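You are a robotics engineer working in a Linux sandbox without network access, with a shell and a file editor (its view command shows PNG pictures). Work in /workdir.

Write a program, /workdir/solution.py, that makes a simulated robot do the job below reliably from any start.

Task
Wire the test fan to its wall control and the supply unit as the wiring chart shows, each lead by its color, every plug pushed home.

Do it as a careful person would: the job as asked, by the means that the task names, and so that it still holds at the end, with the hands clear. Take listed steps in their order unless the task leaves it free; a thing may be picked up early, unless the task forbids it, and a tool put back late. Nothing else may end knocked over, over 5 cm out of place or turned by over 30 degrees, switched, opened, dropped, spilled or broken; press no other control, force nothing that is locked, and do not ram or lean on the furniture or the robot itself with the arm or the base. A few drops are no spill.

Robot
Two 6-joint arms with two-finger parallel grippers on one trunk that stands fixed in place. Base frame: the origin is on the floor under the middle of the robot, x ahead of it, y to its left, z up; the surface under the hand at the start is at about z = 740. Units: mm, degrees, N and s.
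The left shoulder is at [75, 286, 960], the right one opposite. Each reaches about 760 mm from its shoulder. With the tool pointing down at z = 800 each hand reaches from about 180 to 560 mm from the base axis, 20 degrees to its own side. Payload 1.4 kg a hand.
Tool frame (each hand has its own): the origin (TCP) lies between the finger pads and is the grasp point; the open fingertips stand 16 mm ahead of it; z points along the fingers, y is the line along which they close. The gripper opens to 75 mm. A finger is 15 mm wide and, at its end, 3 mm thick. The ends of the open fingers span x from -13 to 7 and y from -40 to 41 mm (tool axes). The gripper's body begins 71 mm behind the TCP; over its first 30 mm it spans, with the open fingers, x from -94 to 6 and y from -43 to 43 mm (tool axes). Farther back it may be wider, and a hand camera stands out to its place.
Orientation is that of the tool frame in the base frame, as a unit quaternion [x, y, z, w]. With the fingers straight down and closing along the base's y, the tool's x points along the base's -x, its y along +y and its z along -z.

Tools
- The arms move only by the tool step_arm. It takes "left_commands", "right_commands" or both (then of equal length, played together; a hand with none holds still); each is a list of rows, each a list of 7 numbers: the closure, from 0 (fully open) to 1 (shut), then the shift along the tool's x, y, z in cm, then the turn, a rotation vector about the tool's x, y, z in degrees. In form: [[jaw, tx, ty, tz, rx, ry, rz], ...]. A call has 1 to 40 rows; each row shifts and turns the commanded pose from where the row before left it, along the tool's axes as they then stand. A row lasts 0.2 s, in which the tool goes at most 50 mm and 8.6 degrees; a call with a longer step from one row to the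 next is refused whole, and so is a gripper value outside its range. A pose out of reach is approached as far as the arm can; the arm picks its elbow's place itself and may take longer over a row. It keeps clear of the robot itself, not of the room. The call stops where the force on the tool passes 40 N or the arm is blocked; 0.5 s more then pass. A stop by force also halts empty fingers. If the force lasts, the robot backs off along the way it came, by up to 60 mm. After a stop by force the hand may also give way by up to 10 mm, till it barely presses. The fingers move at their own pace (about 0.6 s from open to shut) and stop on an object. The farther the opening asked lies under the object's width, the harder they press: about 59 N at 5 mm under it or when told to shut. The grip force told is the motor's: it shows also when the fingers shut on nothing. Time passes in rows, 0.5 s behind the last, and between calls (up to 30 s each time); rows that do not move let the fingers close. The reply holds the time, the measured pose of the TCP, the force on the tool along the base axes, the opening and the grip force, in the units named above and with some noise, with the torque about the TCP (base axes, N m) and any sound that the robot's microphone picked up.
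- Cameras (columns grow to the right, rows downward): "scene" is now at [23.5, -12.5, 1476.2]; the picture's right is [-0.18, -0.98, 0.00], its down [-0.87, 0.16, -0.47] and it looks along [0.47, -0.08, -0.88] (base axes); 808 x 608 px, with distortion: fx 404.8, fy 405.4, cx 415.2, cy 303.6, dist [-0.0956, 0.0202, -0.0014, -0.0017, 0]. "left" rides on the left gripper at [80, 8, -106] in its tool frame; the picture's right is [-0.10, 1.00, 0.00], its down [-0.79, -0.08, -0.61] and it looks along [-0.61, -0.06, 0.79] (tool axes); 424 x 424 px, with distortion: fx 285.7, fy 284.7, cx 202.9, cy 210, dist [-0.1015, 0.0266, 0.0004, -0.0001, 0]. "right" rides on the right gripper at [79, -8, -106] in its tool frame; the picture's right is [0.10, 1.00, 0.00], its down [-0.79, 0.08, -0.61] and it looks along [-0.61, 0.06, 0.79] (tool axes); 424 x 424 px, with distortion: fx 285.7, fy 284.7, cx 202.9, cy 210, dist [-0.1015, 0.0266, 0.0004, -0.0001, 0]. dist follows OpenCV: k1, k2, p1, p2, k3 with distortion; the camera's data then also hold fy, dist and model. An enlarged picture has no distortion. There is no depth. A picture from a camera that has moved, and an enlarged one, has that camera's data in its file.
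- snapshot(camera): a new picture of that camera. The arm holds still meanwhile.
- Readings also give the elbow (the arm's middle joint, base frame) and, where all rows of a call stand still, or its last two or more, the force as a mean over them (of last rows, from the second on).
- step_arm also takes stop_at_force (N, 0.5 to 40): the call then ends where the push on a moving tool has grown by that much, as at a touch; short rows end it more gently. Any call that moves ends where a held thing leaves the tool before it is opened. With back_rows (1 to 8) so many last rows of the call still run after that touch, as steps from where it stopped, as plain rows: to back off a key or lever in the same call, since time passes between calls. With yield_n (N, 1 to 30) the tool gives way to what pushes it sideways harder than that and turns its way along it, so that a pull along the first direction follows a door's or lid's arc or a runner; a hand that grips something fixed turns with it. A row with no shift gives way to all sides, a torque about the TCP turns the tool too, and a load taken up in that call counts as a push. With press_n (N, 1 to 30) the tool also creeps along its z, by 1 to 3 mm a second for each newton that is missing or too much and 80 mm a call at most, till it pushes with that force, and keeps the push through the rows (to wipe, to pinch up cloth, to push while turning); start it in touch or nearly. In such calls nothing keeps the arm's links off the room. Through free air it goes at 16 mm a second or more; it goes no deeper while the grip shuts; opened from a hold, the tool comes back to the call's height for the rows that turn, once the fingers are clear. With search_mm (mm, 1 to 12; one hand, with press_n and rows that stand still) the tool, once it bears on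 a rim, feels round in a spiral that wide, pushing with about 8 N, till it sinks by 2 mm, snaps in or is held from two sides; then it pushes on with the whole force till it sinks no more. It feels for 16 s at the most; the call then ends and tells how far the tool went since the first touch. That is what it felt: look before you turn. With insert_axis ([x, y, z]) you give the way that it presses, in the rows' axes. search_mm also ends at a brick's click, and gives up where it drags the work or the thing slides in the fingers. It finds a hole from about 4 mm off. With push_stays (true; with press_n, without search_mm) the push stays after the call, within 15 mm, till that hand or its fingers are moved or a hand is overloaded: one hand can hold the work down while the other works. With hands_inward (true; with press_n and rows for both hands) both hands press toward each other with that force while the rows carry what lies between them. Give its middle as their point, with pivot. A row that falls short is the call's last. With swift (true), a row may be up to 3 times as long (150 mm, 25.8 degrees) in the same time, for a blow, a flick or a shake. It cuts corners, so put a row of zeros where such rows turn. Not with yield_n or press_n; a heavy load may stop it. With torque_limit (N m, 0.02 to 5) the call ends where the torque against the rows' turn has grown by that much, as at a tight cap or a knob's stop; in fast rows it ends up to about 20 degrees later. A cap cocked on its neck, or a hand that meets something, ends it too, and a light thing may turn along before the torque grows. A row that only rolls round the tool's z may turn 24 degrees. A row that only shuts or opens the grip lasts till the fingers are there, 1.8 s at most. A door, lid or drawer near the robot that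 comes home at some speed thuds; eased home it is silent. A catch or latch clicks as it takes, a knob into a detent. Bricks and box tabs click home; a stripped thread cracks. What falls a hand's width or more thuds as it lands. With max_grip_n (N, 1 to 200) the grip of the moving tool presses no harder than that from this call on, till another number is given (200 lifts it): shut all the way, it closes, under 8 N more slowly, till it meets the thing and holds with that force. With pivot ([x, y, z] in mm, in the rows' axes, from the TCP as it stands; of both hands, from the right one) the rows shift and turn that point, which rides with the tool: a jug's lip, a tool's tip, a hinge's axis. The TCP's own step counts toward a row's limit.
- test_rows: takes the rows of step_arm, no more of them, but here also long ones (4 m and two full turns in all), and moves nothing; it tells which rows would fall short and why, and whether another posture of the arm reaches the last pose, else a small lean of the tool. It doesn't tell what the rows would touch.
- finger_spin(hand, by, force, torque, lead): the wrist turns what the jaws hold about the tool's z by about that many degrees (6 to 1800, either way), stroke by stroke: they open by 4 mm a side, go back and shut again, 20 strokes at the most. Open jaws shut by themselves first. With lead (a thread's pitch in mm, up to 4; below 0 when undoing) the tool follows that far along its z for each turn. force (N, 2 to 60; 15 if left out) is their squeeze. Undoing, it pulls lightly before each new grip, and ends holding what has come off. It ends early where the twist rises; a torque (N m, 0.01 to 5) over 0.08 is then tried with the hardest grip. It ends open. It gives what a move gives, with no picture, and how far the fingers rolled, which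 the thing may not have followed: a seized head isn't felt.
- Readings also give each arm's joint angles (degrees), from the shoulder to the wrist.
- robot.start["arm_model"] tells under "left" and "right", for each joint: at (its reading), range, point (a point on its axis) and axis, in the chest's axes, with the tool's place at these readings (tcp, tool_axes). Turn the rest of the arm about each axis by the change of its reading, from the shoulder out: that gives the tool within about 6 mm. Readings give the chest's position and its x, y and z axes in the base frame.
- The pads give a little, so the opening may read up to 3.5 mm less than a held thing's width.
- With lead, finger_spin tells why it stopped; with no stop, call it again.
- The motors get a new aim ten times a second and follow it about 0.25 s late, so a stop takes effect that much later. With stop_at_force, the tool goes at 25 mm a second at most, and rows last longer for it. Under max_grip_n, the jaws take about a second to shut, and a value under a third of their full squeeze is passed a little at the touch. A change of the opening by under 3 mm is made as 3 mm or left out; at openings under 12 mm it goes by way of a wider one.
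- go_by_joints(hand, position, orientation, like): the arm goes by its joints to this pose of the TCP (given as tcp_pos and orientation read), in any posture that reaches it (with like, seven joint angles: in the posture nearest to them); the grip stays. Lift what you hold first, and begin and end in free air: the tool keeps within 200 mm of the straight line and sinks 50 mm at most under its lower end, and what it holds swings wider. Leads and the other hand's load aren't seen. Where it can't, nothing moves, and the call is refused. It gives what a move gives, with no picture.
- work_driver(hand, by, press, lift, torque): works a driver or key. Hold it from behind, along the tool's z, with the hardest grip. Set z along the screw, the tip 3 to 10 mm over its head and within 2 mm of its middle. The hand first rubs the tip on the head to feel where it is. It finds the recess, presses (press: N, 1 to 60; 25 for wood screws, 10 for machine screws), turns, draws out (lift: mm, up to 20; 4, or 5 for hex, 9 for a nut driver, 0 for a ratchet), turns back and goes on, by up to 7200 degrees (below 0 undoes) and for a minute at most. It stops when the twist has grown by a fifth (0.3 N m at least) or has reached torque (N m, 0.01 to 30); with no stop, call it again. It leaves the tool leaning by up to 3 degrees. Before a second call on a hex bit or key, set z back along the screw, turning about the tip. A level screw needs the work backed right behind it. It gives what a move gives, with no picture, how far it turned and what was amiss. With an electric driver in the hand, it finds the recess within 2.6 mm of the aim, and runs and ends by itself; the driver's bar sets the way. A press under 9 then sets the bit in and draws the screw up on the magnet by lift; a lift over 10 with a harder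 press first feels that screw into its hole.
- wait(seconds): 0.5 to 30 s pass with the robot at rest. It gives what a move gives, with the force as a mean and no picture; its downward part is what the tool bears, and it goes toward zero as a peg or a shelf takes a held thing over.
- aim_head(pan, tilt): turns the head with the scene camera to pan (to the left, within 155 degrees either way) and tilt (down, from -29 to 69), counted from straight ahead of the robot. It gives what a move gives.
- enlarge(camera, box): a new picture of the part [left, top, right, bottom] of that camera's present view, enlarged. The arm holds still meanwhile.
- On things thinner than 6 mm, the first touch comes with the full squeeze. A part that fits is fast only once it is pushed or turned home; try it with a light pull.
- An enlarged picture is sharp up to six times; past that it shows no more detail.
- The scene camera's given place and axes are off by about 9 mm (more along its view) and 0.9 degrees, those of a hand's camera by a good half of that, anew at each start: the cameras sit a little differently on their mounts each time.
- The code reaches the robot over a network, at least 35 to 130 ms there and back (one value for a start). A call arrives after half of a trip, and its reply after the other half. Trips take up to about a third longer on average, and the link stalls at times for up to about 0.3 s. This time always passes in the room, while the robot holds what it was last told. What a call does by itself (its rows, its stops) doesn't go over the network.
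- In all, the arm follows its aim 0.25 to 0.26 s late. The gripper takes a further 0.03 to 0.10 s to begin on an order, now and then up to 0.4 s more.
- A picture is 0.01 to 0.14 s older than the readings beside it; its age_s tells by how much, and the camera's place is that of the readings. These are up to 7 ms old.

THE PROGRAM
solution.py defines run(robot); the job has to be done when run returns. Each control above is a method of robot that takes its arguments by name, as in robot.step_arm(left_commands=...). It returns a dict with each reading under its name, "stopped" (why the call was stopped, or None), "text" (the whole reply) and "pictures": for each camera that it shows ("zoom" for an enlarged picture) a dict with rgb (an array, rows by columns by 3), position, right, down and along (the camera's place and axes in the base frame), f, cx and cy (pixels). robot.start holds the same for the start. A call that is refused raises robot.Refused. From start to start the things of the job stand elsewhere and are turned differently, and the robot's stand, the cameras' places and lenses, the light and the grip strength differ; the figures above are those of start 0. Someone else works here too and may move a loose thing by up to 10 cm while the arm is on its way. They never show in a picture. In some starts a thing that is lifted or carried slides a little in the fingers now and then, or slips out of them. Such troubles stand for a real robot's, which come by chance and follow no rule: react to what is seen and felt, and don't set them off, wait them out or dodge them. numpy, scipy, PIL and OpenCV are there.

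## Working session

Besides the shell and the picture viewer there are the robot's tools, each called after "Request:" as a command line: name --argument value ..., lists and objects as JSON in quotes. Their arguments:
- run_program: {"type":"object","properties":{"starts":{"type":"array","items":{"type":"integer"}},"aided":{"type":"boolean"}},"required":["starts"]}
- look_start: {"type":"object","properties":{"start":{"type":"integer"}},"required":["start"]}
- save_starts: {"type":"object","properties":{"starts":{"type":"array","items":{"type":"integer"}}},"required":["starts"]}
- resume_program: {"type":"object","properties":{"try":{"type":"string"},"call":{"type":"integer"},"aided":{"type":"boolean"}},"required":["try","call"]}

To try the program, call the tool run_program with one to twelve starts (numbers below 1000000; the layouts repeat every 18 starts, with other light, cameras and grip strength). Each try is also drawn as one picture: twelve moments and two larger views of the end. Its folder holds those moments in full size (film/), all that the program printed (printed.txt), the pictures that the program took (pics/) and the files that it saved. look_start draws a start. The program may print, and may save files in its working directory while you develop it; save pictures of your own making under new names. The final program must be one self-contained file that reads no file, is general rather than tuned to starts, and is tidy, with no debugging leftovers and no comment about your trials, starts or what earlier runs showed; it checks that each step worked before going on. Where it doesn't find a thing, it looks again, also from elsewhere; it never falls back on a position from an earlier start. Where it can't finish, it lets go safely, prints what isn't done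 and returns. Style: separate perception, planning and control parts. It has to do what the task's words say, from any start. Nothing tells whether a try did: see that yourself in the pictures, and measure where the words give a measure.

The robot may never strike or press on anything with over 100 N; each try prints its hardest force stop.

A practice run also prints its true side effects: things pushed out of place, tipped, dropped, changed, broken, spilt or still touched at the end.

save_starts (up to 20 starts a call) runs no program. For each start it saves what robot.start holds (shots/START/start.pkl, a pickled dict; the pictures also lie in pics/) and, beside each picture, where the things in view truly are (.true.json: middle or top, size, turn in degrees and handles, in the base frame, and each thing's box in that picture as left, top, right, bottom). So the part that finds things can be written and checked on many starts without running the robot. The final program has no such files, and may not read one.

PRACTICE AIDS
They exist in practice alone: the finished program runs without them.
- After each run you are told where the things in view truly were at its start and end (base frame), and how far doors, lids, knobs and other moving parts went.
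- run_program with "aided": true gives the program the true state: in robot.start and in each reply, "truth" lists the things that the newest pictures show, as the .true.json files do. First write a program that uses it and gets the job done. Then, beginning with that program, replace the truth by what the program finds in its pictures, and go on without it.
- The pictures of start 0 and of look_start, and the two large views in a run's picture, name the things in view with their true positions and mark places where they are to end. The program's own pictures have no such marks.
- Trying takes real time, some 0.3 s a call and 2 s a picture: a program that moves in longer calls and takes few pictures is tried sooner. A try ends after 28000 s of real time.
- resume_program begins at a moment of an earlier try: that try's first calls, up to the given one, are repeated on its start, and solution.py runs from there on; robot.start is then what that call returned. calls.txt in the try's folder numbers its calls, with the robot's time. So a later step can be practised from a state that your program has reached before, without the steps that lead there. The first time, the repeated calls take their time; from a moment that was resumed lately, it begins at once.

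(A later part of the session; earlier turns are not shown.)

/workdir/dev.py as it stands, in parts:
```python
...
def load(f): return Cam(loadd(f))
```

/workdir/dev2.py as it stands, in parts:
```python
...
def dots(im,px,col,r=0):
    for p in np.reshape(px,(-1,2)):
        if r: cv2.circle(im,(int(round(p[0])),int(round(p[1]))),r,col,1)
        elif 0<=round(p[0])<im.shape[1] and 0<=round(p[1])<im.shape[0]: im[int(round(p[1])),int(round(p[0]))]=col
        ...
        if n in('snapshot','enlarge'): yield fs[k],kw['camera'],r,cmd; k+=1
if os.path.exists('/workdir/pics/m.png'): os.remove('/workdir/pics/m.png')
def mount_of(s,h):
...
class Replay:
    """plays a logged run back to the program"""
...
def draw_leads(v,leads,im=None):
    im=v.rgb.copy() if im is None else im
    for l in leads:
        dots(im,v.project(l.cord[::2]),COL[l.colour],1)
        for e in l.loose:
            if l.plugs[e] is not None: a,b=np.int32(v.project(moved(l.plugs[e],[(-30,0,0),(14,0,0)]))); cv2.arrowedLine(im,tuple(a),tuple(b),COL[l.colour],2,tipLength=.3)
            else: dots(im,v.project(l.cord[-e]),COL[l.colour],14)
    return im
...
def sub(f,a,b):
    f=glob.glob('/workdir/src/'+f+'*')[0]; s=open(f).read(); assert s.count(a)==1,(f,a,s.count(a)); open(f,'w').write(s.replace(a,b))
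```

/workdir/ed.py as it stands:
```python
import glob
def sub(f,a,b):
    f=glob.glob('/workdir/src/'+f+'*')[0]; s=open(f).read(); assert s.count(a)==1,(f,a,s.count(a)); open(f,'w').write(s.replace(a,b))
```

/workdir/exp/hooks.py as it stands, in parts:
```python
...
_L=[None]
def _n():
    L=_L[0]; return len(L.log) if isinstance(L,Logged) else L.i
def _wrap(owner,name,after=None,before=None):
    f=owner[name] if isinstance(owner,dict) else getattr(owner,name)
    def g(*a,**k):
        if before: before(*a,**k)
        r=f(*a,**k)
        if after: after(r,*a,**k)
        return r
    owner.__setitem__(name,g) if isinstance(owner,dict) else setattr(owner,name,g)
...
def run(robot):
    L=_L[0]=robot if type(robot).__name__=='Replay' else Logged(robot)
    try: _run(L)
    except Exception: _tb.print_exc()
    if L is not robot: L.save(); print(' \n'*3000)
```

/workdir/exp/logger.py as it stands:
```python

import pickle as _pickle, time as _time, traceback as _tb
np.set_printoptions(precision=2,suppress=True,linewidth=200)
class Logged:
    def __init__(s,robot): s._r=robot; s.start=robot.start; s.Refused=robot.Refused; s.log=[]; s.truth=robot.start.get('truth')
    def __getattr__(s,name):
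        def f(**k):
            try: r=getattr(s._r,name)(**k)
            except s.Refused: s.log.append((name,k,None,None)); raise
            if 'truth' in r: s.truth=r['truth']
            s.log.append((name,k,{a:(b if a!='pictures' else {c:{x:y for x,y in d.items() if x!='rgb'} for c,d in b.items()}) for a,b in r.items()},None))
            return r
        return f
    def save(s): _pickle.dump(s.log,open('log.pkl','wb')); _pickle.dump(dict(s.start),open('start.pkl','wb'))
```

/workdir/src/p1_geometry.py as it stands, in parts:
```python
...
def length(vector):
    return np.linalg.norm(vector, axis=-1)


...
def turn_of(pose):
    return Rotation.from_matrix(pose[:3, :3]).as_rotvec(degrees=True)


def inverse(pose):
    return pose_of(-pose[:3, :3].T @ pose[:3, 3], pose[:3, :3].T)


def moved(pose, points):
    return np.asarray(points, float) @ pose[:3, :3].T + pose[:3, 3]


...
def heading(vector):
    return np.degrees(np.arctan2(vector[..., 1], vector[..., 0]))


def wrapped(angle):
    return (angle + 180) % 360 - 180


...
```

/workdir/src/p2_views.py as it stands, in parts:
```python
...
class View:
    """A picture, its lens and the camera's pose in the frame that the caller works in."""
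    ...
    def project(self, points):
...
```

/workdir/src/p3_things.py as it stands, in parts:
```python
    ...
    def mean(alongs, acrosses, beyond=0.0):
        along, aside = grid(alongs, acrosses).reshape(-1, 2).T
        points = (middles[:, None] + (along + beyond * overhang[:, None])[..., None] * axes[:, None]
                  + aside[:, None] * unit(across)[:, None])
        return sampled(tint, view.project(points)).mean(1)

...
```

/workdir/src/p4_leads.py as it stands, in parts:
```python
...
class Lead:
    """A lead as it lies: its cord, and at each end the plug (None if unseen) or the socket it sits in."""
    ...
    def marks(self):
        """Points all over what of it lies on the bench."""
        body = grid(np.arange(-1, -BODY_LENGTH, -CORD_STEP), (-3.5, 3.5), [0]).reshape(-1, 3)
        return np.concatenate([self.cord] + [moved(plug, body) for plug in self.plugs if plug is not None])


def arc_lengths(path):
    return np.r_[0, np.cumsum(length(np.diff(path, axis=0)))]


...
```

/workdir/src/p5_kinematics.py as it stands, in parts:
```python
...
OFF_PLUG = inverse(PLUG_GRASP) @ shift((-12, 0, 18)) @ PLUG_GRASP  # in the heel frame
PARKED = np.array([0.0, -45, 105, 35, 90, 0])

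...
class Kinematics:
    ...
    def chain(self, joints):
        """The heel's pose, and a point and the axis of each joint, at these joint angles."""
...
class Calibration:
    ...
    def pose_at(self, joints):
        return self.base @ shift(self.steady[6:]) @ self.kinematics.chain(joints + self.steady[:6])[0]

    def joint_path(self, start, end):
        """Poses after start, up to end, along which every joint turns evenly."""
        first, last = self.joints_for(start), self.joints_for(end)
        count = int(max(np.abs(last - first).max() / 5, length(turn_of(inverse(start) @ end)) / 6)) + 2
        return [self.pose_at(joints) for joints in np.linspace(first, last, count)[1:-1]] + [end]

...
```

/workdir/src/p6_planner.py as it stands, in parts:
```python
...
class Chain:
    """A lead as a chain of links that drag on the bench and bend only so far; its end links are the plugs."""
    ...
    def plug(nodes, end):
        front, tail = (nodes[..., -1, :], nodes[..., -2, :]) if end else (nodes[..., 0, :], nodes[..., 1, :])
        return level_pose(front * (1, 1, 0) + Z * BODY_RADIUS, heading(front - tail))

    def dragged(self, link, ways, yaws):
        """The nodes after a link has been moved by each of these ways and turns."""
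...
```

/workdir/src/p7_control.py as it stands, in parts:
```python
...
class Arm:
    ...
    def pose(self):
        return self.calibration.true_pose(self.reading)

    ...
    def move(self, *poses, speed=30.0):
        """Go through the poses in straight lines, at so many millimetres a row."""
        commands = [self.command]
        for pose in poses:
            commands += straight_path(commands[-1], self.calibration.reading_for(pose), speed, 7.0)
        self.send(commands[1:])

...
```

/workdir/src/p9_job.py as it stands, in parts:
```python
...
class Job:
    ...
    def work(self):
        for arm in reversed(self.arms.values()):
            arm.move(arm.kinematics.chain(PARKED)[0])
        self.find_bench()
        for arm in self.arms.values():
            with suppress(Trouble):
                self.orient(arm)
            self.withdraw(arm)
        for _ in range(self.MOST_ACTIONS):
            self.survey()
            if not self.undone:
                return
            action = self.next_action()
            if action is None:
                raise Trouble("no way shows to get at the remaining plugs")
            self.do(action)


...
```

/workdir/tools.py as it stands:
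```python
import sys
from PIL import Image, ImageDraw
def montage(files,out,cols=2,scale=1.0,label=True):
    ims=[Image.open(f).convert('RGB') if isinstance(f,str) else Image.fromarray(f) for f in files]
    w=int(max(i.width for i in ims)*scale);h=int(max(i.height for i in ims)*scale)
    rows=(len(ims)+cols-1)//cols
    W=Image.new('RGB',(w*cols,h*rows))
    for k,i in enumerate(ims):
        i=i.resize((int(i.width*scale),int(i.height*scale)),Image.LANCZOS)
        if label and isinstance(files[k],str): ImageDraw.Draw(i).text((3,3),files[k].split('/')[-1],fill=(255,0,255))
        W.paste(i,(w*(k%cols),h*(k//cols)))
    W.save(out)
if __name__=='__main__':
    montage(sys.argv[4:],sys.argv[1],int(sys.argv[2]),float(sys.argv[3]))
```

```bash
cd /workdir; for s in 0 14 10 7; do echo "#### $s"; grep -v '^ *$' runs/014_start$s/printed.txt | grep -v 'Not done' | cut -c1-200; done
```

```text
#### 0
   7 learn 0.5 [-13.7   7.1   4.4] [-3.1 -2.   1.2]
   10 learn 0.5 [1.7 1.1 5.6] [ 0.2 -1.1 -0. ]
   16 learn 0.5 [-7.3 15.8 -0.7] [-0.2  0.8  2.1]
   19 learn 0.5 [ 2.6  0.2 -4.5] [-0.2 -0.2 -0.5]
   22 learn 0.5 [-1.8  4.2  3.5] [ 0.8 -0.5  0.4]
-- 27 survey black:335pp blue:343pp red:419pp white:523pp green:599pp {}
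== 28 t46 Relay left blue at [-61.  10.] op 24 lean [0. 0.] by [  6. -51.] yaw -25
   31 sight_leads [-1.5  0.   0. ]
   33 sight_leads [ 0. -3.  0.]
   39 touch z 2.2 lag -7.9
   width 10.8
   40 learn 12 [ 2.7  4.3 -2. ] [0. 0. 0.]
   49 touch z 1.0 lag -7.2
-- 55 survey black:335pp blue:339pp red:419pp white:515pp green:595pp {}
== 56 t81 Relay left blue at [-58. -40.] op 24 lean [0. 0.] by [  0. -50.] yaw -0
   59 sight_leads [-1.5  0.   0. ]
   61 sight_leads [ 1. -1.  0.]
   68 touch z 1.9 lag -7.4
   width 10.8
   69 learn 12 [ 3.7  0.3 -1.7] [0. 0. 0.]
   78 touch z 1.3 lag -8.2
-- 84 survey black:335pp blue:339pp red:423pp white:519pp green:599pp {}
== 85 t117 Relay right blue at [ -71. -314.] op 17 lean [-15.   0.] by [ -73. -101.] yaw 25
   88 sight_leads [0.  1.5 0. ]
   90 sight_leads [-1.5 -0.5  0. ]
   98 touch z -1.1 lag -8.1
   width 1.8
   99 learn 12 [ 5.  -1.9  1. ] [0. 0. 0.]
   109 touch z -0.5 lag -8.3
-- 115 survey black:335pp blue:339pp red:419pp white:523pp green:599pp {}
== 116 t153 PlugIn right black ->2 roll 0 from [ -98. -150.] 83
   119 sight (array([ 0.8,  7.5, -3.7]), array([ 0., -0., -1.]))
   121 sight (array([-2.3, -2. ,  2.9]), array([ 1., -0.,  1.]))
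   125 touch z 1.4 lag -7.3
   126 in hand [-4.  -0.  -0.9] [ 0.   1.2 -0.1]
   133 touch z 1.1 lag -8.1
   134 in hand [-0.8  2.1 -0.8] [ 0.   1.1 -0.1]
   width 10.1
   135 learn 4 [-0.2 -3.2 -1.2] [0. 0. 0.]
   138 learn 0.5 [ 0.4  1.1 -0.3] [ 0.  -0.6  0.1]
   139 in hand [-1.6  0.2 -0.9] [-0.   1.6 -0.3]
   141 in hand [-1.5  0.2 -0.8] [-0.   1.4  0.3]
    142 d -16.5 [ 0.6 -0.3] rear [0.  3.7] lag 1
    144 d -12.6 [0.4 1.1] rear [-0.1  4.2] lag 1
    146 d -10.2 [-0.2 -0.6] rear [-0.7  2. ] lag 2
    148 d -6.4 [ 0.4 -0.3] rear [-0.   1.3] lag 1
    150 d -4.2 [0.6 0.3] rear [0.1 1.4] lag 2
    152 d -2.7 [-0.9  0.2] rear [-1.3  1. ] lag 2
    154 d 0.4 [0.1 0.3] rear [-0.2  0.3] lag 1
    156 d 1.4 [-1.2 -1. ] rear [-1.5 -1.1] lag 3
    158 d 3.1 [0.4 0.2] rear [ 0.1 -0.4] lag 2
    160 d 3.9 [0.5 0.3] rear [ 0.1 -0.4] lag 3
    162 d 4.9 [0.4 0.5] rear [ 0.  -0.5] lag 4
    164 d 5.5 [0.5 0.6] rear [-0.1 -0.5] lag 6
    166 d 5.6 [0.4 0.6] rear [-0.3 -0.2] lag 8
     F [9. 0. 0.] 
    168 d 8.6 [0.4 1.7] rear [ 0.5 -0.2] lag 48
     F [12.  0.  0.] 
    170 d 10.2 [0.3 2.6] rear [0.4 0.3] lag 67
     F [15.  0.  0.] SNAP
   LEFT 2 snapped
#### 14
Giving up: the right arm didn't get there: stopped in row 12 (right hand): the arm was blocked; the commanded pose is now the measured one.
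#### 10
   7 learn 0.5 [-9.5  7.1 -3.5] [1.1 3.2 0. ]
   10 learn 0.5 [ 1.9 -1.1  1.1] [0.1 1.5 0.1]
   13 learn 0.5 [-2.7 -1.5 -5.8] [ 0.1  0.  -0.1]
   18 learn 0.5 [-11.1  -3.4  -0.9] [-3.7 -0.6  2.2]
   21 learn 0.5 [ 0.1 -1.9 -3.3] [-0.1 -0.6 -0.3]
   24 learn 0.5 [-2.2 -0.1  4.3] [ 0.4 -1.5  0.2]
-- 29 survey black:335pp blue:339pp red:419pp white:523pp green:599pp {}
== 30 t50 Relay right black at [ -61. -464.] op 17 lean [0. 0.] by [-102. -149.] yaw -25
   33 sight_leads [-1.5 -3.   0. ]
   35 sight_leads [-1.5 -4.5  0. ]
   44 touch z -1.4 lag -8.0
   width 1.8
   45 learn 12 [5.  7.7 1.5] [0. 0. 0.]
   54 touch z 0.0 lag -7.1
-- 60 survey black:335pp blue:335pp red:419pp white:519pp green:595pp {}
== 61 t88 Relay right black at [ -84. -392.] op 17 lean [0. 0.] by [   0. -100.] yaw -0
   64 sight_leads [-1.5 -4.5  0. ]
   66 sight_leads [ 0.5 -1.   0. ]
   73 touch z -1.0 lag -7.3
   width 2.0
   74 learn 12 [2.5 5.4 0.9] [0. 0. 0.]
   83 touch z -0.7 lag -6.1
-- 89 survey black:335p? blue:339pp red:419pp white:519pp green:595pp {}
== 90 t123 Relay right black at [ -81. -443.] op 17 lean [0. 0.] by [-127.  -99.] yaw -50
   93 sight_leads [-4.5  0.   0. ]
   95 sight_leads [-2.  -0.5  0. ]
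   103 touch z -0.9 lag -7.5
   width 2.0
   104 learn 12 [9.8 1.  1. ] [0. 0. 0.]
   113 touch z 0.1 lag -8.0
-- 119 survey blue:339pp red:419pp white:519pp green:595pp {}
== 120 t159 Relay left blue at [-25.  52.] op 24 lean [0. 0.] by [-25.   0.] yaw -0
   123 sight_leads [ 0.  -1.5  0. ]
   125 sight_leads [1.  1.5 0. ]
   132 touch z 2.1 lag -6.3
   width 10.5
   133 learn 12 [ 2.7 -0.1 -2.2] [0. 0. 0.]
   142 touch z 0.4 lag -7.6
#### 7
   7 learn 0.5 [ 5.4 -1.3 -0.7] [-1.2 -1.   0.1]
   10 learn 0.5 [ 1.2 -3.1  2.9] [-0.8 -0.3 -0.1]
   13 learn 0.5 [-1.6  2.1 -4.5] [ 1.  -1.1  0. ]
   18 learn 0.5 [12.1 -8.4 -4.6] [-2.6  1.2 -1.5]
   21 learn 0.5 [ 1.5 -0.8 -2. ] [-0.3 -0.2 -0.2]
   24 learn 0.5 [0.4 5.2 1.6] [ 0.8  1.  -0.1]
-- 29 survey black:339pp blue:339pp red:419pp white:519pp green:595pp {}
== 30 t50 Relay right black at [ -51. -123.] op 24 lean [-30.   0.] by [   0. -150.] yaw -0
   33 sight_leads [1.5 3.  0. ]
   35 sight_leads [-0.5 -1.   0. ]
   42 touch z 1.8 lag -6.2
   width 11.0
   43 learn 12 [ 2.2 -2.4 -1.8] [0. 0. 0.]
   52 touch z -0.9 lag -6.3
-- 58 survey black:339pp blue:339pp red:419pp white:515pp green:599pp {}
== 59 t86 Relay right black at [ -98. -478.] op 17 lean [-15.   0.] by [-122.  147.] yaw 50
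   62 sight_leads [-1.5  1.5  0. ]
   64 sight_leads [ 0.  -0.5  0. ]
   72 touch z -1.0 lag -6.8
   width 2.0
   73 learn 12 [ 2.9 -3.   1.3] [0. 0. 0.]
   82 touch z 1.7 lag -8.1
-- 88 survey black:339pp blue:339pp red:419pp white:519pp green:599pp {}
== 89 t121 PlugIn right black ->2 roll 0 from [ -13. -204.] 6
   92 sight None
With the black lead: the black plug isn't where it was seen.
-- 97 survey black:335pp blue:339pp red:419pp white:519pp green:599pp {}
== 98 t138 PlugIn left black ->3 roll 30 from [-243. -491.] -99
   101 sight (array([  1.3, -15.9,   2.1]), array([-2.,  0.,  1.]))
   103 sight (array([-1.9,  3.8,  4.1]), array([ 0., -0., -0.]))
   106 touch z 8.3 lag -8.2
   107 in hand [-7.5 -0.8 -0.7] [-0.   0.8  0. ]
   112 touch z 8.9 lag -7.2
   113 in hand [-2.4  0.3 -0.6] [-0.   0.5 -0. ]
   width 10.8
   114 learn 4 [-0.9 10.3 -8.3] [0. 0. 0.]
   117 learn 0.5 [ 2.  -4.9  3.5] [-1.  -1.6 -0.5]
   118 in hand [-5.3  0.3 -0.4] [0.  0.3 0.6]
   120 in hand [-5.1  0.2 -0.4] [-0.   0.2  0.4]
    121 d -13.6 [0.1 2.3] rear [0.9 5.5] lag 1
    123 d -10.2 [-0.   0.6] rear [0.5 2.9] lag 1
    125 d -6.9 [ 0.5 -0.1] rear [0.8 1.4] lag 1
    127 d -3.8 [-0.6  1.1] rear [-0.5  1.6] lag 0
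    129 d -1.5 [-0.1 -0.2] rear [-0.2 -0.2] lag -0
    131 d 0.7 [0.2 0.3] rear [ 0.  -0.2] lag 0
    133 d 1.5 [0.4 0.4] rear [ 0.4 -0.4] lag 1
    135 d 2.5 [0.5 0.6] rear [ 0.4 -0.4] lag 3
    137 d 2.7 [0.5 0.6] rear [ 0.6 -0.3] lag 5
    139 d 3.7 [0.5 0.8] rear [ 0.7 -0.2] lag 5
     F [9. 0. 0.] 
    141 d 8.4 [0.8 2. ] rear [ 0.1 -0.2] lag 38
     F [12.  0.  0.] SNAP
   LEFT 3 snapped
```

```bash
cd /workdir && cat >> exp/hooks.py <<'E'
_S=[]
_wrap(globals(),'find_leads',after=lambda r,v,*a:_S.append(dict(n=_n(),jpg=cv2.imencode('.jpg',v.rgb)[1],cam=dict(f=v.focus[0],cx=v.centre[0],cy=v.centre[1],position=v.pose[:3,3],right=-Y,down=-X,along=-Z),leads=[(l.colour,l.cord,l.plugs,l.sockets) for l in r])))
def _keep(r,j):
    _S[-1].update(action=None if r is None else (type(r).__name__,dict(vars(r))),base=j.base,gaps=dict(j.gaps),steady={h:a.calibration.steady.copy() for h,a in j.arms.items()})
_wrap(Job,'next_action',after=_keep)
_wrap(Job,'survey',after=lambda r,j:_pickle.dump(_S,open(getattr(_L[0],'__dict__',{}).get('d','.')+'/surveys.pkl','wb')))
E
cat > rp.py <<'E'
# python3 rp.py run_dir [stop]: replay with hooks
exec(open('/workdir/dev2.py').read()); exec(open('/workdir/exp/logger.py').read()); exec(open('/workdir/exp/hooks.py').read())
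run(Replay(sys.argv[1],int(sys.argv[2]) if sys.argv[2:] else None))
E
(python3 rp.py runs/014_start0 >/dev/null; python3 rp.py runs/014_start5 > /dev/null;  python3 rp.py runs/014_start9 > /dev/null) & python3 rp.py runs/014_start10 | tail -3; python3 rp.py runs/014_start7 >/dev/null; wait; ls runs/014*/surveys.pkl
grep -h '^==\|^--\|With' runs/014_start5/printed.txt runs/014_start9/printed.txt
python3 - <<'E'
import pickle
L=pickle.load(open('/workdir/runs/014_start14/log.pkl','rb')); s=pickle.load(open('/workdir/runs/014_start14/start.pkl','rb'))
print(s['right_joint angles'],s['right_tcp_pos']); r=L[0][2]; print(r['right_joint angles'],r['right_tcp_pos'],r['right_contact_force'],len(L[0][1]['right_commands']))
E
```

```text
   width 10.5
   133 learn 12 [ 2.7 -0.1 -2.2] [0. 0. 0.]
   142 touch z 0.4 lag -7.6
runs/014_start0/surveys.pkl
runs/014_start10/surveys.pkl
runs/014_start5/surveys.pkl
runs/014_start7/surveys.pkl
runs/014_start9/surveys.pkl
-- 29 survey black:339pp blue:339pp red:419pp white:519pp green:595pp {}
== 30 t52 Relay right black at [ -18. -519.] op 24 lean [ 0. 16.] by [-25. -50.] yaw -0
-- 58 survey black:335pp blue:339pp red:419pp white:519pp green:599pp {}
== 59 t88 Relay left blue at [-46.  34.] op 17 lean [0. 0.] by [-25. -50.] yaw -0
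-- 88 survey black:339pp blue:339pp red:419pp white:515pp green:595pp {}
== 89 t125 Relay left blue at [-67. -46.] op 17 lean [0. 0.] by [-100.  150.] yaw -0
-- 117 survey black:339pp blue:339pp red:419pp white:523pp green:599pp {}
== 118 t163 Relay right white at [-173. -520.] op 24 lean [0. 0.] by [  0. -50.] yaw -0
-- 29 survey black:339pp blue:339pp red:419pp white:519pp green:599pp {}
== 30 t53 Relay right black at [ -10. -544.] op 24 lean [0. 8.] by [-75.   0.] yaw -0
-- 58 survey black:339pp blue:339pp red:419pp white:523pp green:599pp {}
== 59 t90 Relay left red at [-70. 122.] op 24 lean [0. 0.] by [   7. -100.] yaw -25
-- 87 survey black:339pp blue:343pp red:415pp white:519pp green:599pp {}
== 88 t129 Relay left red at [-69.  22.] op 24 lean [0. 0.] by [  31. -103.] yaw -25
-- 115 survey black:339pp blue:339pp red:411pp white:519pp green:595pp {}
== 116 t168 Relay left red at [-52. -82.] op 24 lean [-30.   0.] by [-28. -48.] yaw 25
[45.4, 19.9, 0.0, 77.9, 83.2, 89.6, 45.0] [265.9, -45.7, 994.6]
[31.7, -33.2, 0.0, 96.1, 58.7, 117.7, 16.1] [296.9, -231.9, 1191.0] [-0.2, -0.1, -0.9] 13Traceback (most recent call last):
  File "/workdir/rp.py", line 3, in <module>
    run(Replay(sys.argv[1],int(sys.argv[2]) if sys.argv[2:] else None))
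    ~~~^^^^^^^^^^^^^^^^^^^^^^^^^^^^^^^^^^^^^^^^^^^^^^^^^^^^^^^^^^^^^^^^
  File "<string>", line 34, in run
  File "/workdir/src/p9_job.py", line 177, in run
    job.work()
    ~~~~~~~~^^
  File "/workdir/src/p9_job.py", line 165, in work
    self.survey()
    ~~~~~~~~~~~^^
  File "<string>", line 14, in g
  File "<string>", line 14, in g
  File "/workdir/src/p9_job.py", line 51, in survey
    view = top_view([self.close_up((-100, y, 0), (200, 175, 1)) for y in (70, -250, -570)])
                     ~~~~~~~~~~~~~^^^^^^^^^^^^^^^^^^^^^^^^^^^^^
  File "/workdir/src/p9_job.py", line 27, in close_up
    return View(self.link.picture("scene", self.scene.box_around(box_corners(centre, half))), self.scene.pose)
                ~~~~~~~~~~~~~~~~~^^^^^^^^^^^^^^^^^^^^^^^^^^^^^^^^^^^^^^^^^^^^^^^^^^^^^^^^^^^
  File "/workdir/src/p7_control.py", line 28, in picture
    return self.call("enlarge", camera=camera, box=box)["pictures"]["zoom"]
           ~~~~~~~~~^^^^^^^^^^^^^^^^^^^^^^^^^^^^^^^^^^^
  File "/workdir/src/p7_control.py", line 17, in call
    reply = getattr(self.robot, control)(**arguments)
  File "<string>", line 37, in f
Replay.End
Traceback (most recent call last):
  File "/workdir/rp.py", line 3, in <module>
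    run(Replay(sys.argv[1],int(sys.argv[2]) if sys.argv[2:] else None))
    ~~~^^^^^^^^^^^^^^^^^^^^^^^^^^^^^^^^^^^^^^^^^^^^^^^^^^^^^^^^^^^^^^^^
  File "<string>", line 34, in run
  File "/workdir/src/p9_job.py", line 177, in run
    job.work()
    ~~~~~~~~^^
  File "/workdir/src/p9_job.py", line 165, in work
    self.survey()
    ~~~~~~~~~~~^^
  File "<string>", line 14, in g
  File "<string>", line 14, in g
  File "/workdir/src/p9_job.py", line 50, in survey
    self.close_up(centre - X * 20, (40, 100, 10))
    ~~~~~~~~~~~~~^^^^^^^^^^^^^^^^^^^^^^^^^^^^^^^^
  File "/workdir/src/p9_job.py", line 27, in close_up
    return View(self.link.picture("scene", self.scene.box_around(box_corners(centre, half))), self.scene.pose)
                ~~~~~~~~~~~~~~~~~^^^^^^^^^^^^^^^^^^^^^^^^^^^^^^^^^^^^^^^^^^^^^^^^^^^^^^^^^^^
  File "/workdir/src/p7_control.py", line 28, in picture
    return self.call("enlarge", camera=camera, box=box)["pictures"]["zoom"]
           ~~~~~~~~~^^^^^^^^^^^^^^^^^^^^^^^^^^^^^^^^^^^
  File "/workdir/src/p7_control.py", line 17, in call
    reply = getattr(self.robot, control)(**arguments)
  File "<string>", line 37, in f
Replay.End
Traceback (most recent call last):
  File "/workdir/rp.py", line 3, in <module>
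    run(Replay(sys.argv[1],int(sys.argv[2]) if sys.argv[2:] else None))
    ~~~^^^^^^^^^^^^^^^^^^^^^^^^^^^^^^^^^^^^^^^^^^^^^^^^^^^^^^^^^^^^^^^^
  File "<string>", line 34, in run
  File "/workdir/src/p9_job.py", line 177, in run
    job.work()
    ~~~~~~~~^^
  File "/workdir/src/p9_job.py", line 165, in work
    self.survey()
    ~~~~~~~~~~~^^
  File "<string>", line 14, in g
  File "<string>", line 14, in g
  File "/workdir/src/p9_job.py", line 51, in survey
    view = top_view([self.close_up((-100, y, 0), (200, 175, 1)) for y in (70, -250, -570)])
                     ~~~~~~~~~~~~~^^^^^^^^^^^^^^^^^^^^^^^^^^^^^
  File "/workdir/src/p9_job.py", line 27, in close_up
    return View(self.link.picture("scene", self.scene.box_around(box_corners(centre, half))), self.scene.pose)
                ~~~~~~~~~~~~~~~~~^^^^^^^^^^^^^^^^^^^^^^^^^^^^^^^^^^^^^^^^^^^^^^^^^^^^^^^^^^^
  File "/workdir/src/p7_control.py", line 28, in picture
    return self.call("enlarge", camera=camera, box=box)["pictures"]["zoom"]
           ~~~~~~~~~^^^^^^^^^^^^^^^^^^^^^^^^^^^^^^^^^^^
  File "/workdir/src/p7_control.py", line 17, in call
    reply = getattr(self.robot, control)(**arguments)
  File "<string>", line 37, in f
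Replay.End
Traceback (most recent call last):
  File "/workdir/rp.py", line 3, in <module>
    run(Replay(sys.argv[1],int(sys.argv[2]) if sys.argv[2:] else None))
    ~~~^^^^^^^^^^^^^^^^^^^^^^^^^^^^^^^^^^^^^^^^^^^^^^^^^^^^^^^^^^^^^^^^
  File "<string>", line 34, in run
  File "/workdir/src/p9_job.py", line 177, in run
    job.work()
    ~~~~~~~~^^
  File "/workdir/src/p9_job.py", line 165, in work
    self.survey()
    ~~~~~~~~~~~^^
  File "<string>", line 14, in g
  File "<string>", line 14, in g
  File "/workdir/src/p9_job.py", line 50, in survey
    self.close_up(centre - X * 20, (40, 100, 10))
    ~~~~~~~~~~~~~^^^^^^^^^^^^^^^^^^^^^^^^^^^^^^^^
  File "/workdir/src/p9_job.py", line 27, in close_up
    return View(self.link.picture("scene", self.scene.box_around(box_corners(centre, half))), self.scene.pose)
                ~~~~~~~~~~~~~~~~~^^^^^^^^^^^^^^^^^^^^^^^^^^^^^^^^^^^^^^^^^^^^^^^^^^^^^^^^^^^
  File "/workdir/src/p7_control.py", line 28, in picture
    return self.call("enlarge", camera=camera, box=box)["pictures"]["zoom"]
           ~~~~~~~~~^^^^^^^^^^^^^^^^^^^^^^^^^^^^^^^^^^^
  File "/workdir/src/p7_control.py", line 17, in call
    reply = getattr(self.robot, control)(**arguments)
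  File "<string>", line 37, in f
Replay.End
Traceback (most recent call last):
  File "/workdir/rp.py", line 3, in <module>
    run(Replay(sys.argv[1],int(sys.argv[2]) if sys.argv[2:] else None))
    ~~~^^^^^^^^^^^^^^^^^^^^^^^^^^^^^^^^^^^^^^^^^^^^^^^^^^^^^^^^^^^^^^^^
  File "<string>", line 34, in run
  File "/workdir/src/p9_job.py", line 177, in run
    job.work()
    ~~~~~~~~^^
  File "/workdir/src/p9_job.py", line 165, in work
    self.survey()
    ~~~~~~~~~~~^^
  File "<string>", line 14, in g
  File "<string>", line 14, in g
  File "/workdir/src/p9_job.py", line 51, in survey
    view = top_view([self.close_up((-100, y, 0), (200, 175, 1)) for y in (70, -250, -570)])
                     ~~~~~~~~~~~~~^^^^^^^^^^^^^^^^^^^^^^^^^^^^^
  File "/workdir/src/p9_job.py", line 27, in close_up
    return View(self.link.picture("scene", self.scene.box_around(box_corners(centre, half))), self.scene.pose)
                ~~~~~~~~~~~~~~~~~^^^^^^^^^^^^^^^^^^^^^^^^^^^^^^^^^^^^^^^^^^^^^^^^^^^^^^^^^^^
  File "/workdir/src/p7_control.py", line 28, in picture
    return self.call("enlarge", camera=camera, box=box)["pictures"]["zoom"]
           ~~~~~~~~~^^^^^^^^^^^^^^^^^^^^^^^^^^^^^^^^^^^
  File "/workdir/src/p7_control.py", line 17, in call
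    reply = getattr(self.robot, control)(**arguments)
  File "<string>", line 37, in f
Replay.End
```

View /workdir/runs/014_start14/film.png

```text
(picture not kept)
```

```bash
cd /workdir && python3 - <<'E'
from ed import sub
sub('p5','[0.0, -45, 105, 35, 90, 0]','[0.0, -32, 105, 32, 90, 0]')
sub('p9','arm.move(arm.kinematics.chain(PARKED)[0])','arm.move(*arm.calibration.joint_path(arm.pose, arm.calibration.pose_at(PARKED)))')
s=open('rp.py').read().replace("run(Replay(","with suppress(Replay.End): run(Replay("); open('rp.py','w').write(s)
E
cat > sv.py <<'E'
# python3 sv.py scale run:i,j,k run:i ...: surveys with the previous action and previous lead drawn
exec(open('/workdir/dev2.py').read())
ims=[]
for a in sys.argv[2:]:
    d,ks=a.split(':'); S=pickle.load(open('/workdir/runs/%s/surveys.pkl'%d.replace('_','_start'),'rb'))
    for k in (range(len(S)) if ks=='' else map(int,ks.split(','))):
        k%=len(S); s=S[k]; v=View(dict(s['cam'],rgb=cv2.imdecode(s['jpg'],1))); im=v.rgb.copy()
        if os.environ.get('LEADS'): draw_leads(v,[Lead(*l) for l in s['leads']],im)
        if k and S[k-1].get('action'):
            n,A=S[k-1]['action']
            for l in S[k-1]['leads']:
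                if l[0]==A['colour']: dots(im,v.project(Lead(*l).marks[::2]),(255,255,0),2)
            if n=='Relay':
                for p,c in((A['taken'],(255,255,0)),(A['laid'],(255,0,255))): dots(im,v.project(p[:3,3]),c,12); dots(im,v.project(p[:3,3]),c,11)
        cv2.putText(im,'%s:%d n%d'%(d,k,s['n']),(10,40),0,1.3,(255,255,255),3); ims.append(im)
montage(ims,'/workdir/pics/m.png',min(2,len(ims)),float(sys.argv[1]))
E
python3 sv.py .5 014_0:1,2,3 014_10:1,2,3 014_7:1,2 014_5:2,3 014_9:2,3
```

```text
(no output)
```

View /workdir/pics/m.png

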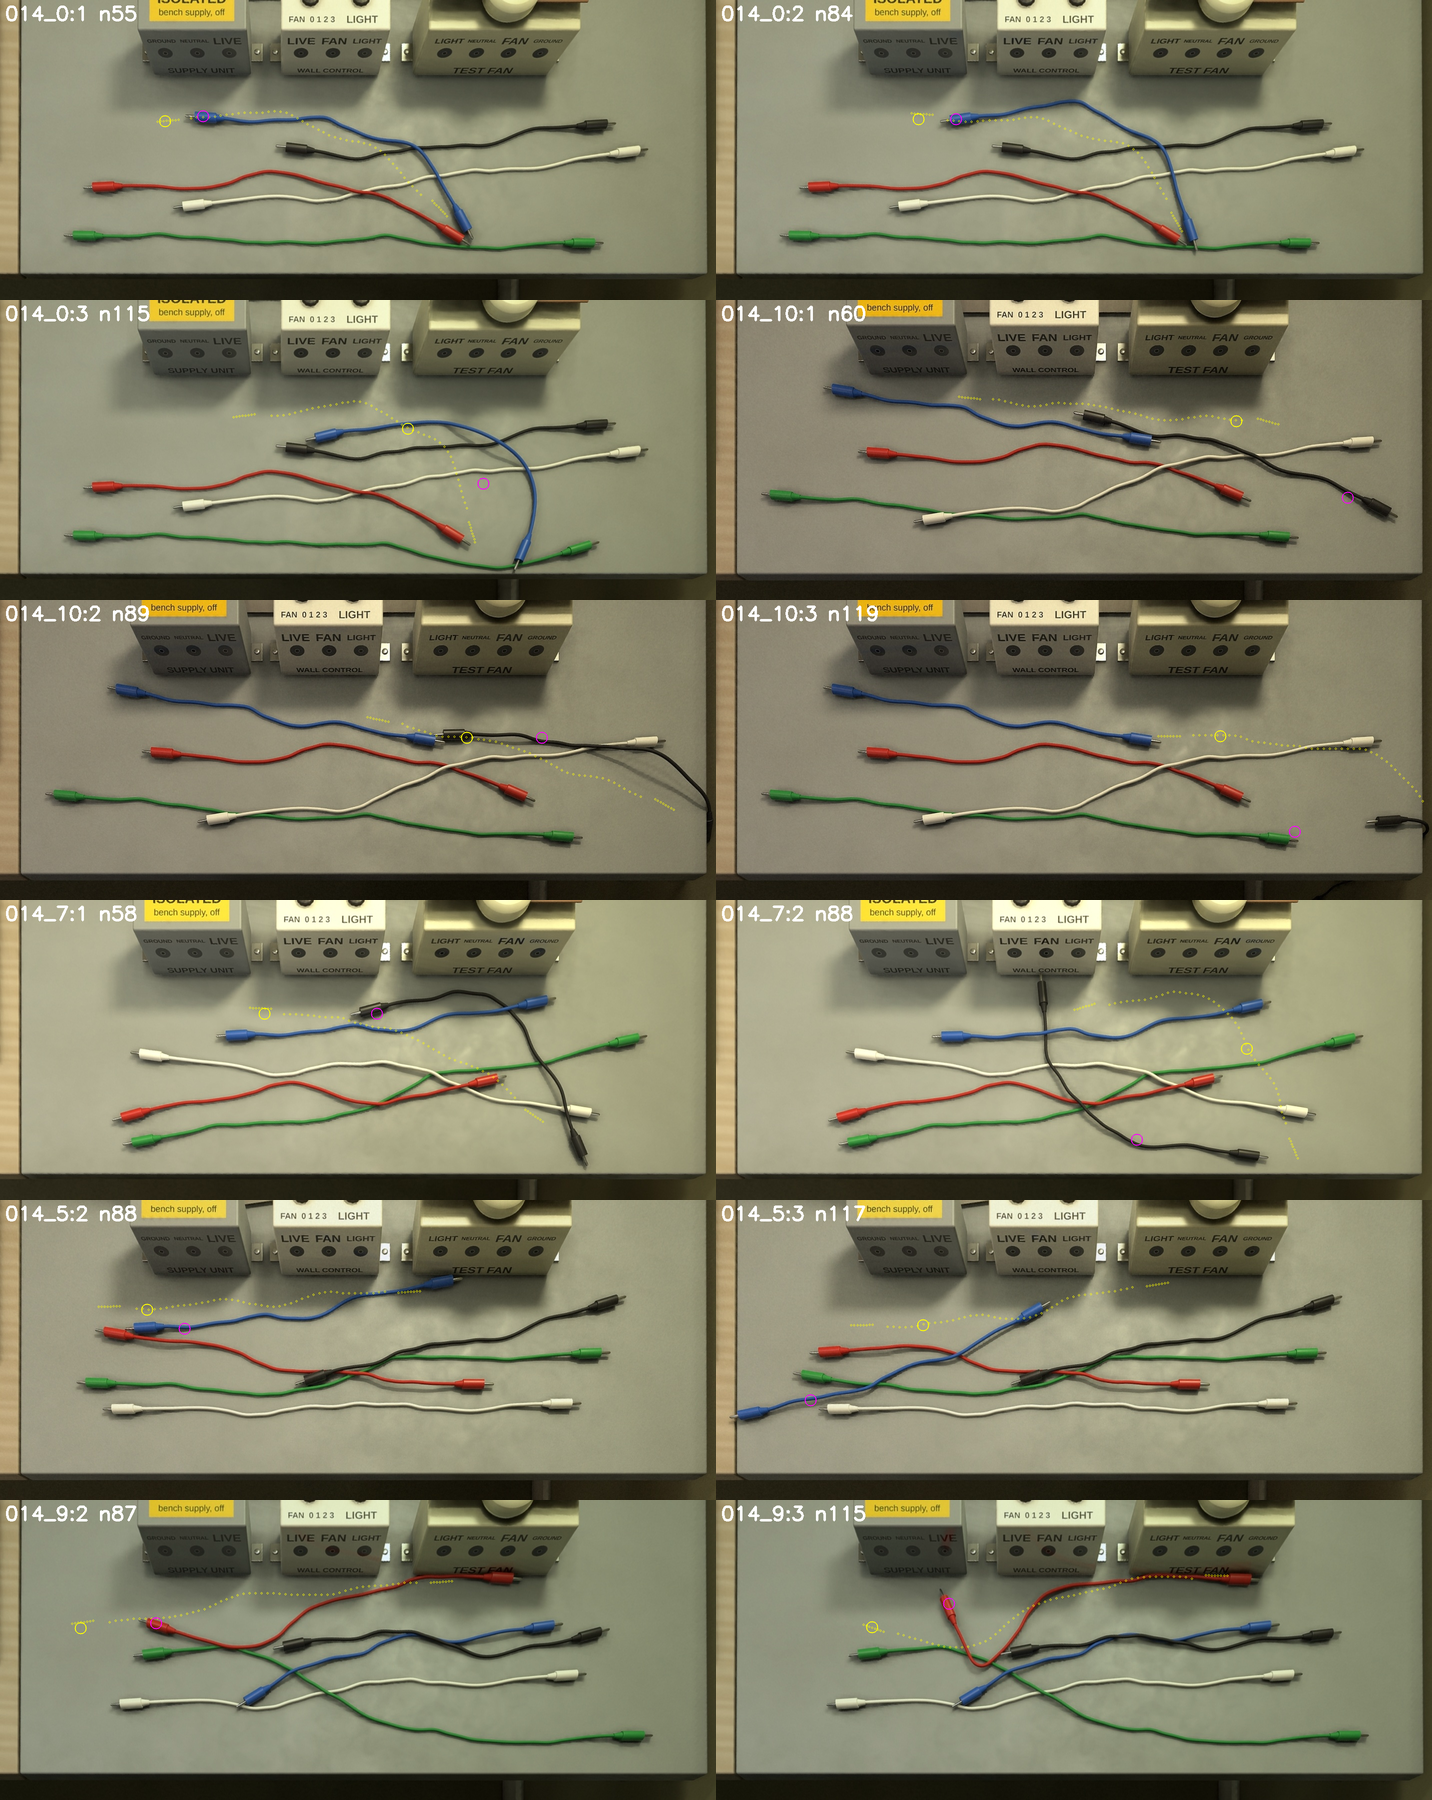

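```bash
cd /workdir
cat > exp/t_rod.py <<'E'
exec(open('/workdir/dev2.py').read())
cases=[]
for f in sorted(glob.glob('/workdir/runs/*/surveys.pkl')):
    S=pickle.load(open(f,'rb'))
    for k,(a,b) in enumerate(zip(S,S[1:])):
        if not a.get('action'): continue
        n,A=a['action']; l0=[Lead(*l) for l in a['leads'] if l[0]==A['colour']]; l1=[Lead(*l) for l in b['leads'] if l[0]==A['colour']]
        if n!='Relay' or not l1 or any(p is None for p in l0[0].plugs+l1[0].plugs): continue
        c0,c1=Chain(l0[0]).nodes,Chain(l1[0]).nodes
        link=length((c0[1:]+c0[:-1])/2-A['taken'][:3,3]).argmin(); M=A['laid']@inverse(A['taken'])
        if length(moved(M,c0[link])-c1[min(link,len(c1)-1)])+length(moved(M,c0[link+1]+3*(c0[link+1]-c0[link]))-c1[min(link+4,len(c1)-1)])>length(moved(M,c0[link])-c1[::-1][min(link,len(c1)-1)])+length(moved(M,c0[link+1]+3*(c0[link+1]-c0[link]))-c1[::-1][min(link+4,len(c1)-1)]): c1=c1[::-1]
        piv=c0[link:link+2].mean(0); cases.append((f[14:-12]+':%d'%(k+1),c0,c1,link,moved(M,piv)-piv,turn_of(M)[2],l0[0]))
def trail(nodes,pivot,ways,yaws,stiff,lifted,pw,steps=10):
    z=np.tile((nodes-pivot)@(1,1j,0),(len(ways),1)); way=(ways@(1,1j,0))[:,None]/steps; spin=np.radians(yaws)[:,None]/steps
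    n=len(nodes); w=np.clip(arc_lengths(nodes)/lifted,0,1)**2; w[-2:]*=pw
    low=np.tri(n,n-1,-1)
    for _ in range(steps):
        J=1j*(z[:,:,None]-z[:,None,:-1])*low; JW=np.swapaxes(J.conj(),1,2)*w
        d=np.linalg.solve((JW@J).real+stiff**2*np.eye(n-1),-(JW@(way+1j*spin*z)[...,None]).real)[...,0]
        z=np.cumsum(np.concatenate([z[:,:1],np.diff(z)*np.exp(1j*np.cumsum(d,1))],1),1)*np.exp(1j*spin)
    return pivot+ways[:,None]+np.stack([z.real,z.imag,0*z.real],-1)
def pred(c0,link,way,yaw,*p):
    piv=c0[link:link+2].mean(0); a=trail(c0[link::-1],piv,way[None],np.array([yaw]),*p)[0]; b=trail(c0[link+1:],piv,way[None],np.array([yaw]),*p)[0]
    return np.concatenate([a[::-1],b])
def errs(c,c1): return [(length((c[-e]-c1[-e])[:2]),abs(wrapped(heading(Chain.plug(c,e)[:3,0])-heading(Chain.plug(c1,e)[:3,0])))) for e in(0,1)]
if __name__=='__main__':
    print('old',np.mean([errs(Chain(l).dragged(k,w[None],np.array([y]))[0],c1) for _,c0,c1,k,w,y,l in cases],(0,1)))
    R=[]
    for p in product((50,100,200,400,800,1600),(10,150,300),(1,3,8)):
        e=np.mean([errs(pred(c0,k,w,y,*p),c1) for _,c0,c1,k,w,y,l in cases],(0,1)); R.append((e.sum(),p,e))
    R.sort(key=lambda r:r[0]); print(*R[:6],sep='\n')
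    for nm,c0,c1,k,w,y,l in cases: print(nm,k,len(c0),w[:2].round(),round(y),np.round(errs(pred(c0,k,w,y,*R[0][1]),c1)).ravel())
E
python3 exp/t_rod.py
```

```text
old [58.78 31.58]
(np.float64(22.134129669481844), (200, 150, 1), array([12.09, 10.04]))
(np.float64(22.645494989946986), (400, 150, 3), array([12.3 , 10.35]))
(np.float64(23.358828041232314), (200, 300, 1), array([12.7 , 10.66]))
(np.float64(24.229957951444533), (400, 10, 3), array([13.16, 11.07]))
(np.float64(24.412397854715195), (400, 300, 8), array([12.4 , 12.01]))
(np.float64(24.45760848558987), (200, 300, 3), array([13.45, 11.  ]))
014_start0:1 0 18 [  0. -50.] -25 [ 6. 16. 21.  0.]
014_start0:2 0 18 [  0. -50.] 0 [ 2. 11. 12.  5.]
014_start0:3 7 18 [ -75. -100.] 25 [44.  1. 19. 37.]
014_start10:1 1 17 [-100. -150.] -25 [13. 11. 11.  1.]
014_start5:1 16 18 [-25. -50.] 0 [13.  0.  3.  0.]
014_start5:2 15 18 [-25. -50.] 0 [3. 6. 3. 0.]
014_start5:3 13 18 [-100.  150.] 0 [ 4. 11. 27. 19.]
014_start7:1 0 18 [   0. -150.] 0 [ 3. 20. 30.  3.]
014_start7:2 10 18 [-125.  150.] 50 [ 2. 54. 26. 10.]
014_start9:1 0 18 [-75.   0.] 0 [5. 2. 5. 1.]
014_start9:2 19 21 [   0. -100.] -25 [19.  1.  5.  1.]
014_start9:3 0 21 [  25. -100.] -25 [ 6. 25.  7.  6.]
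```

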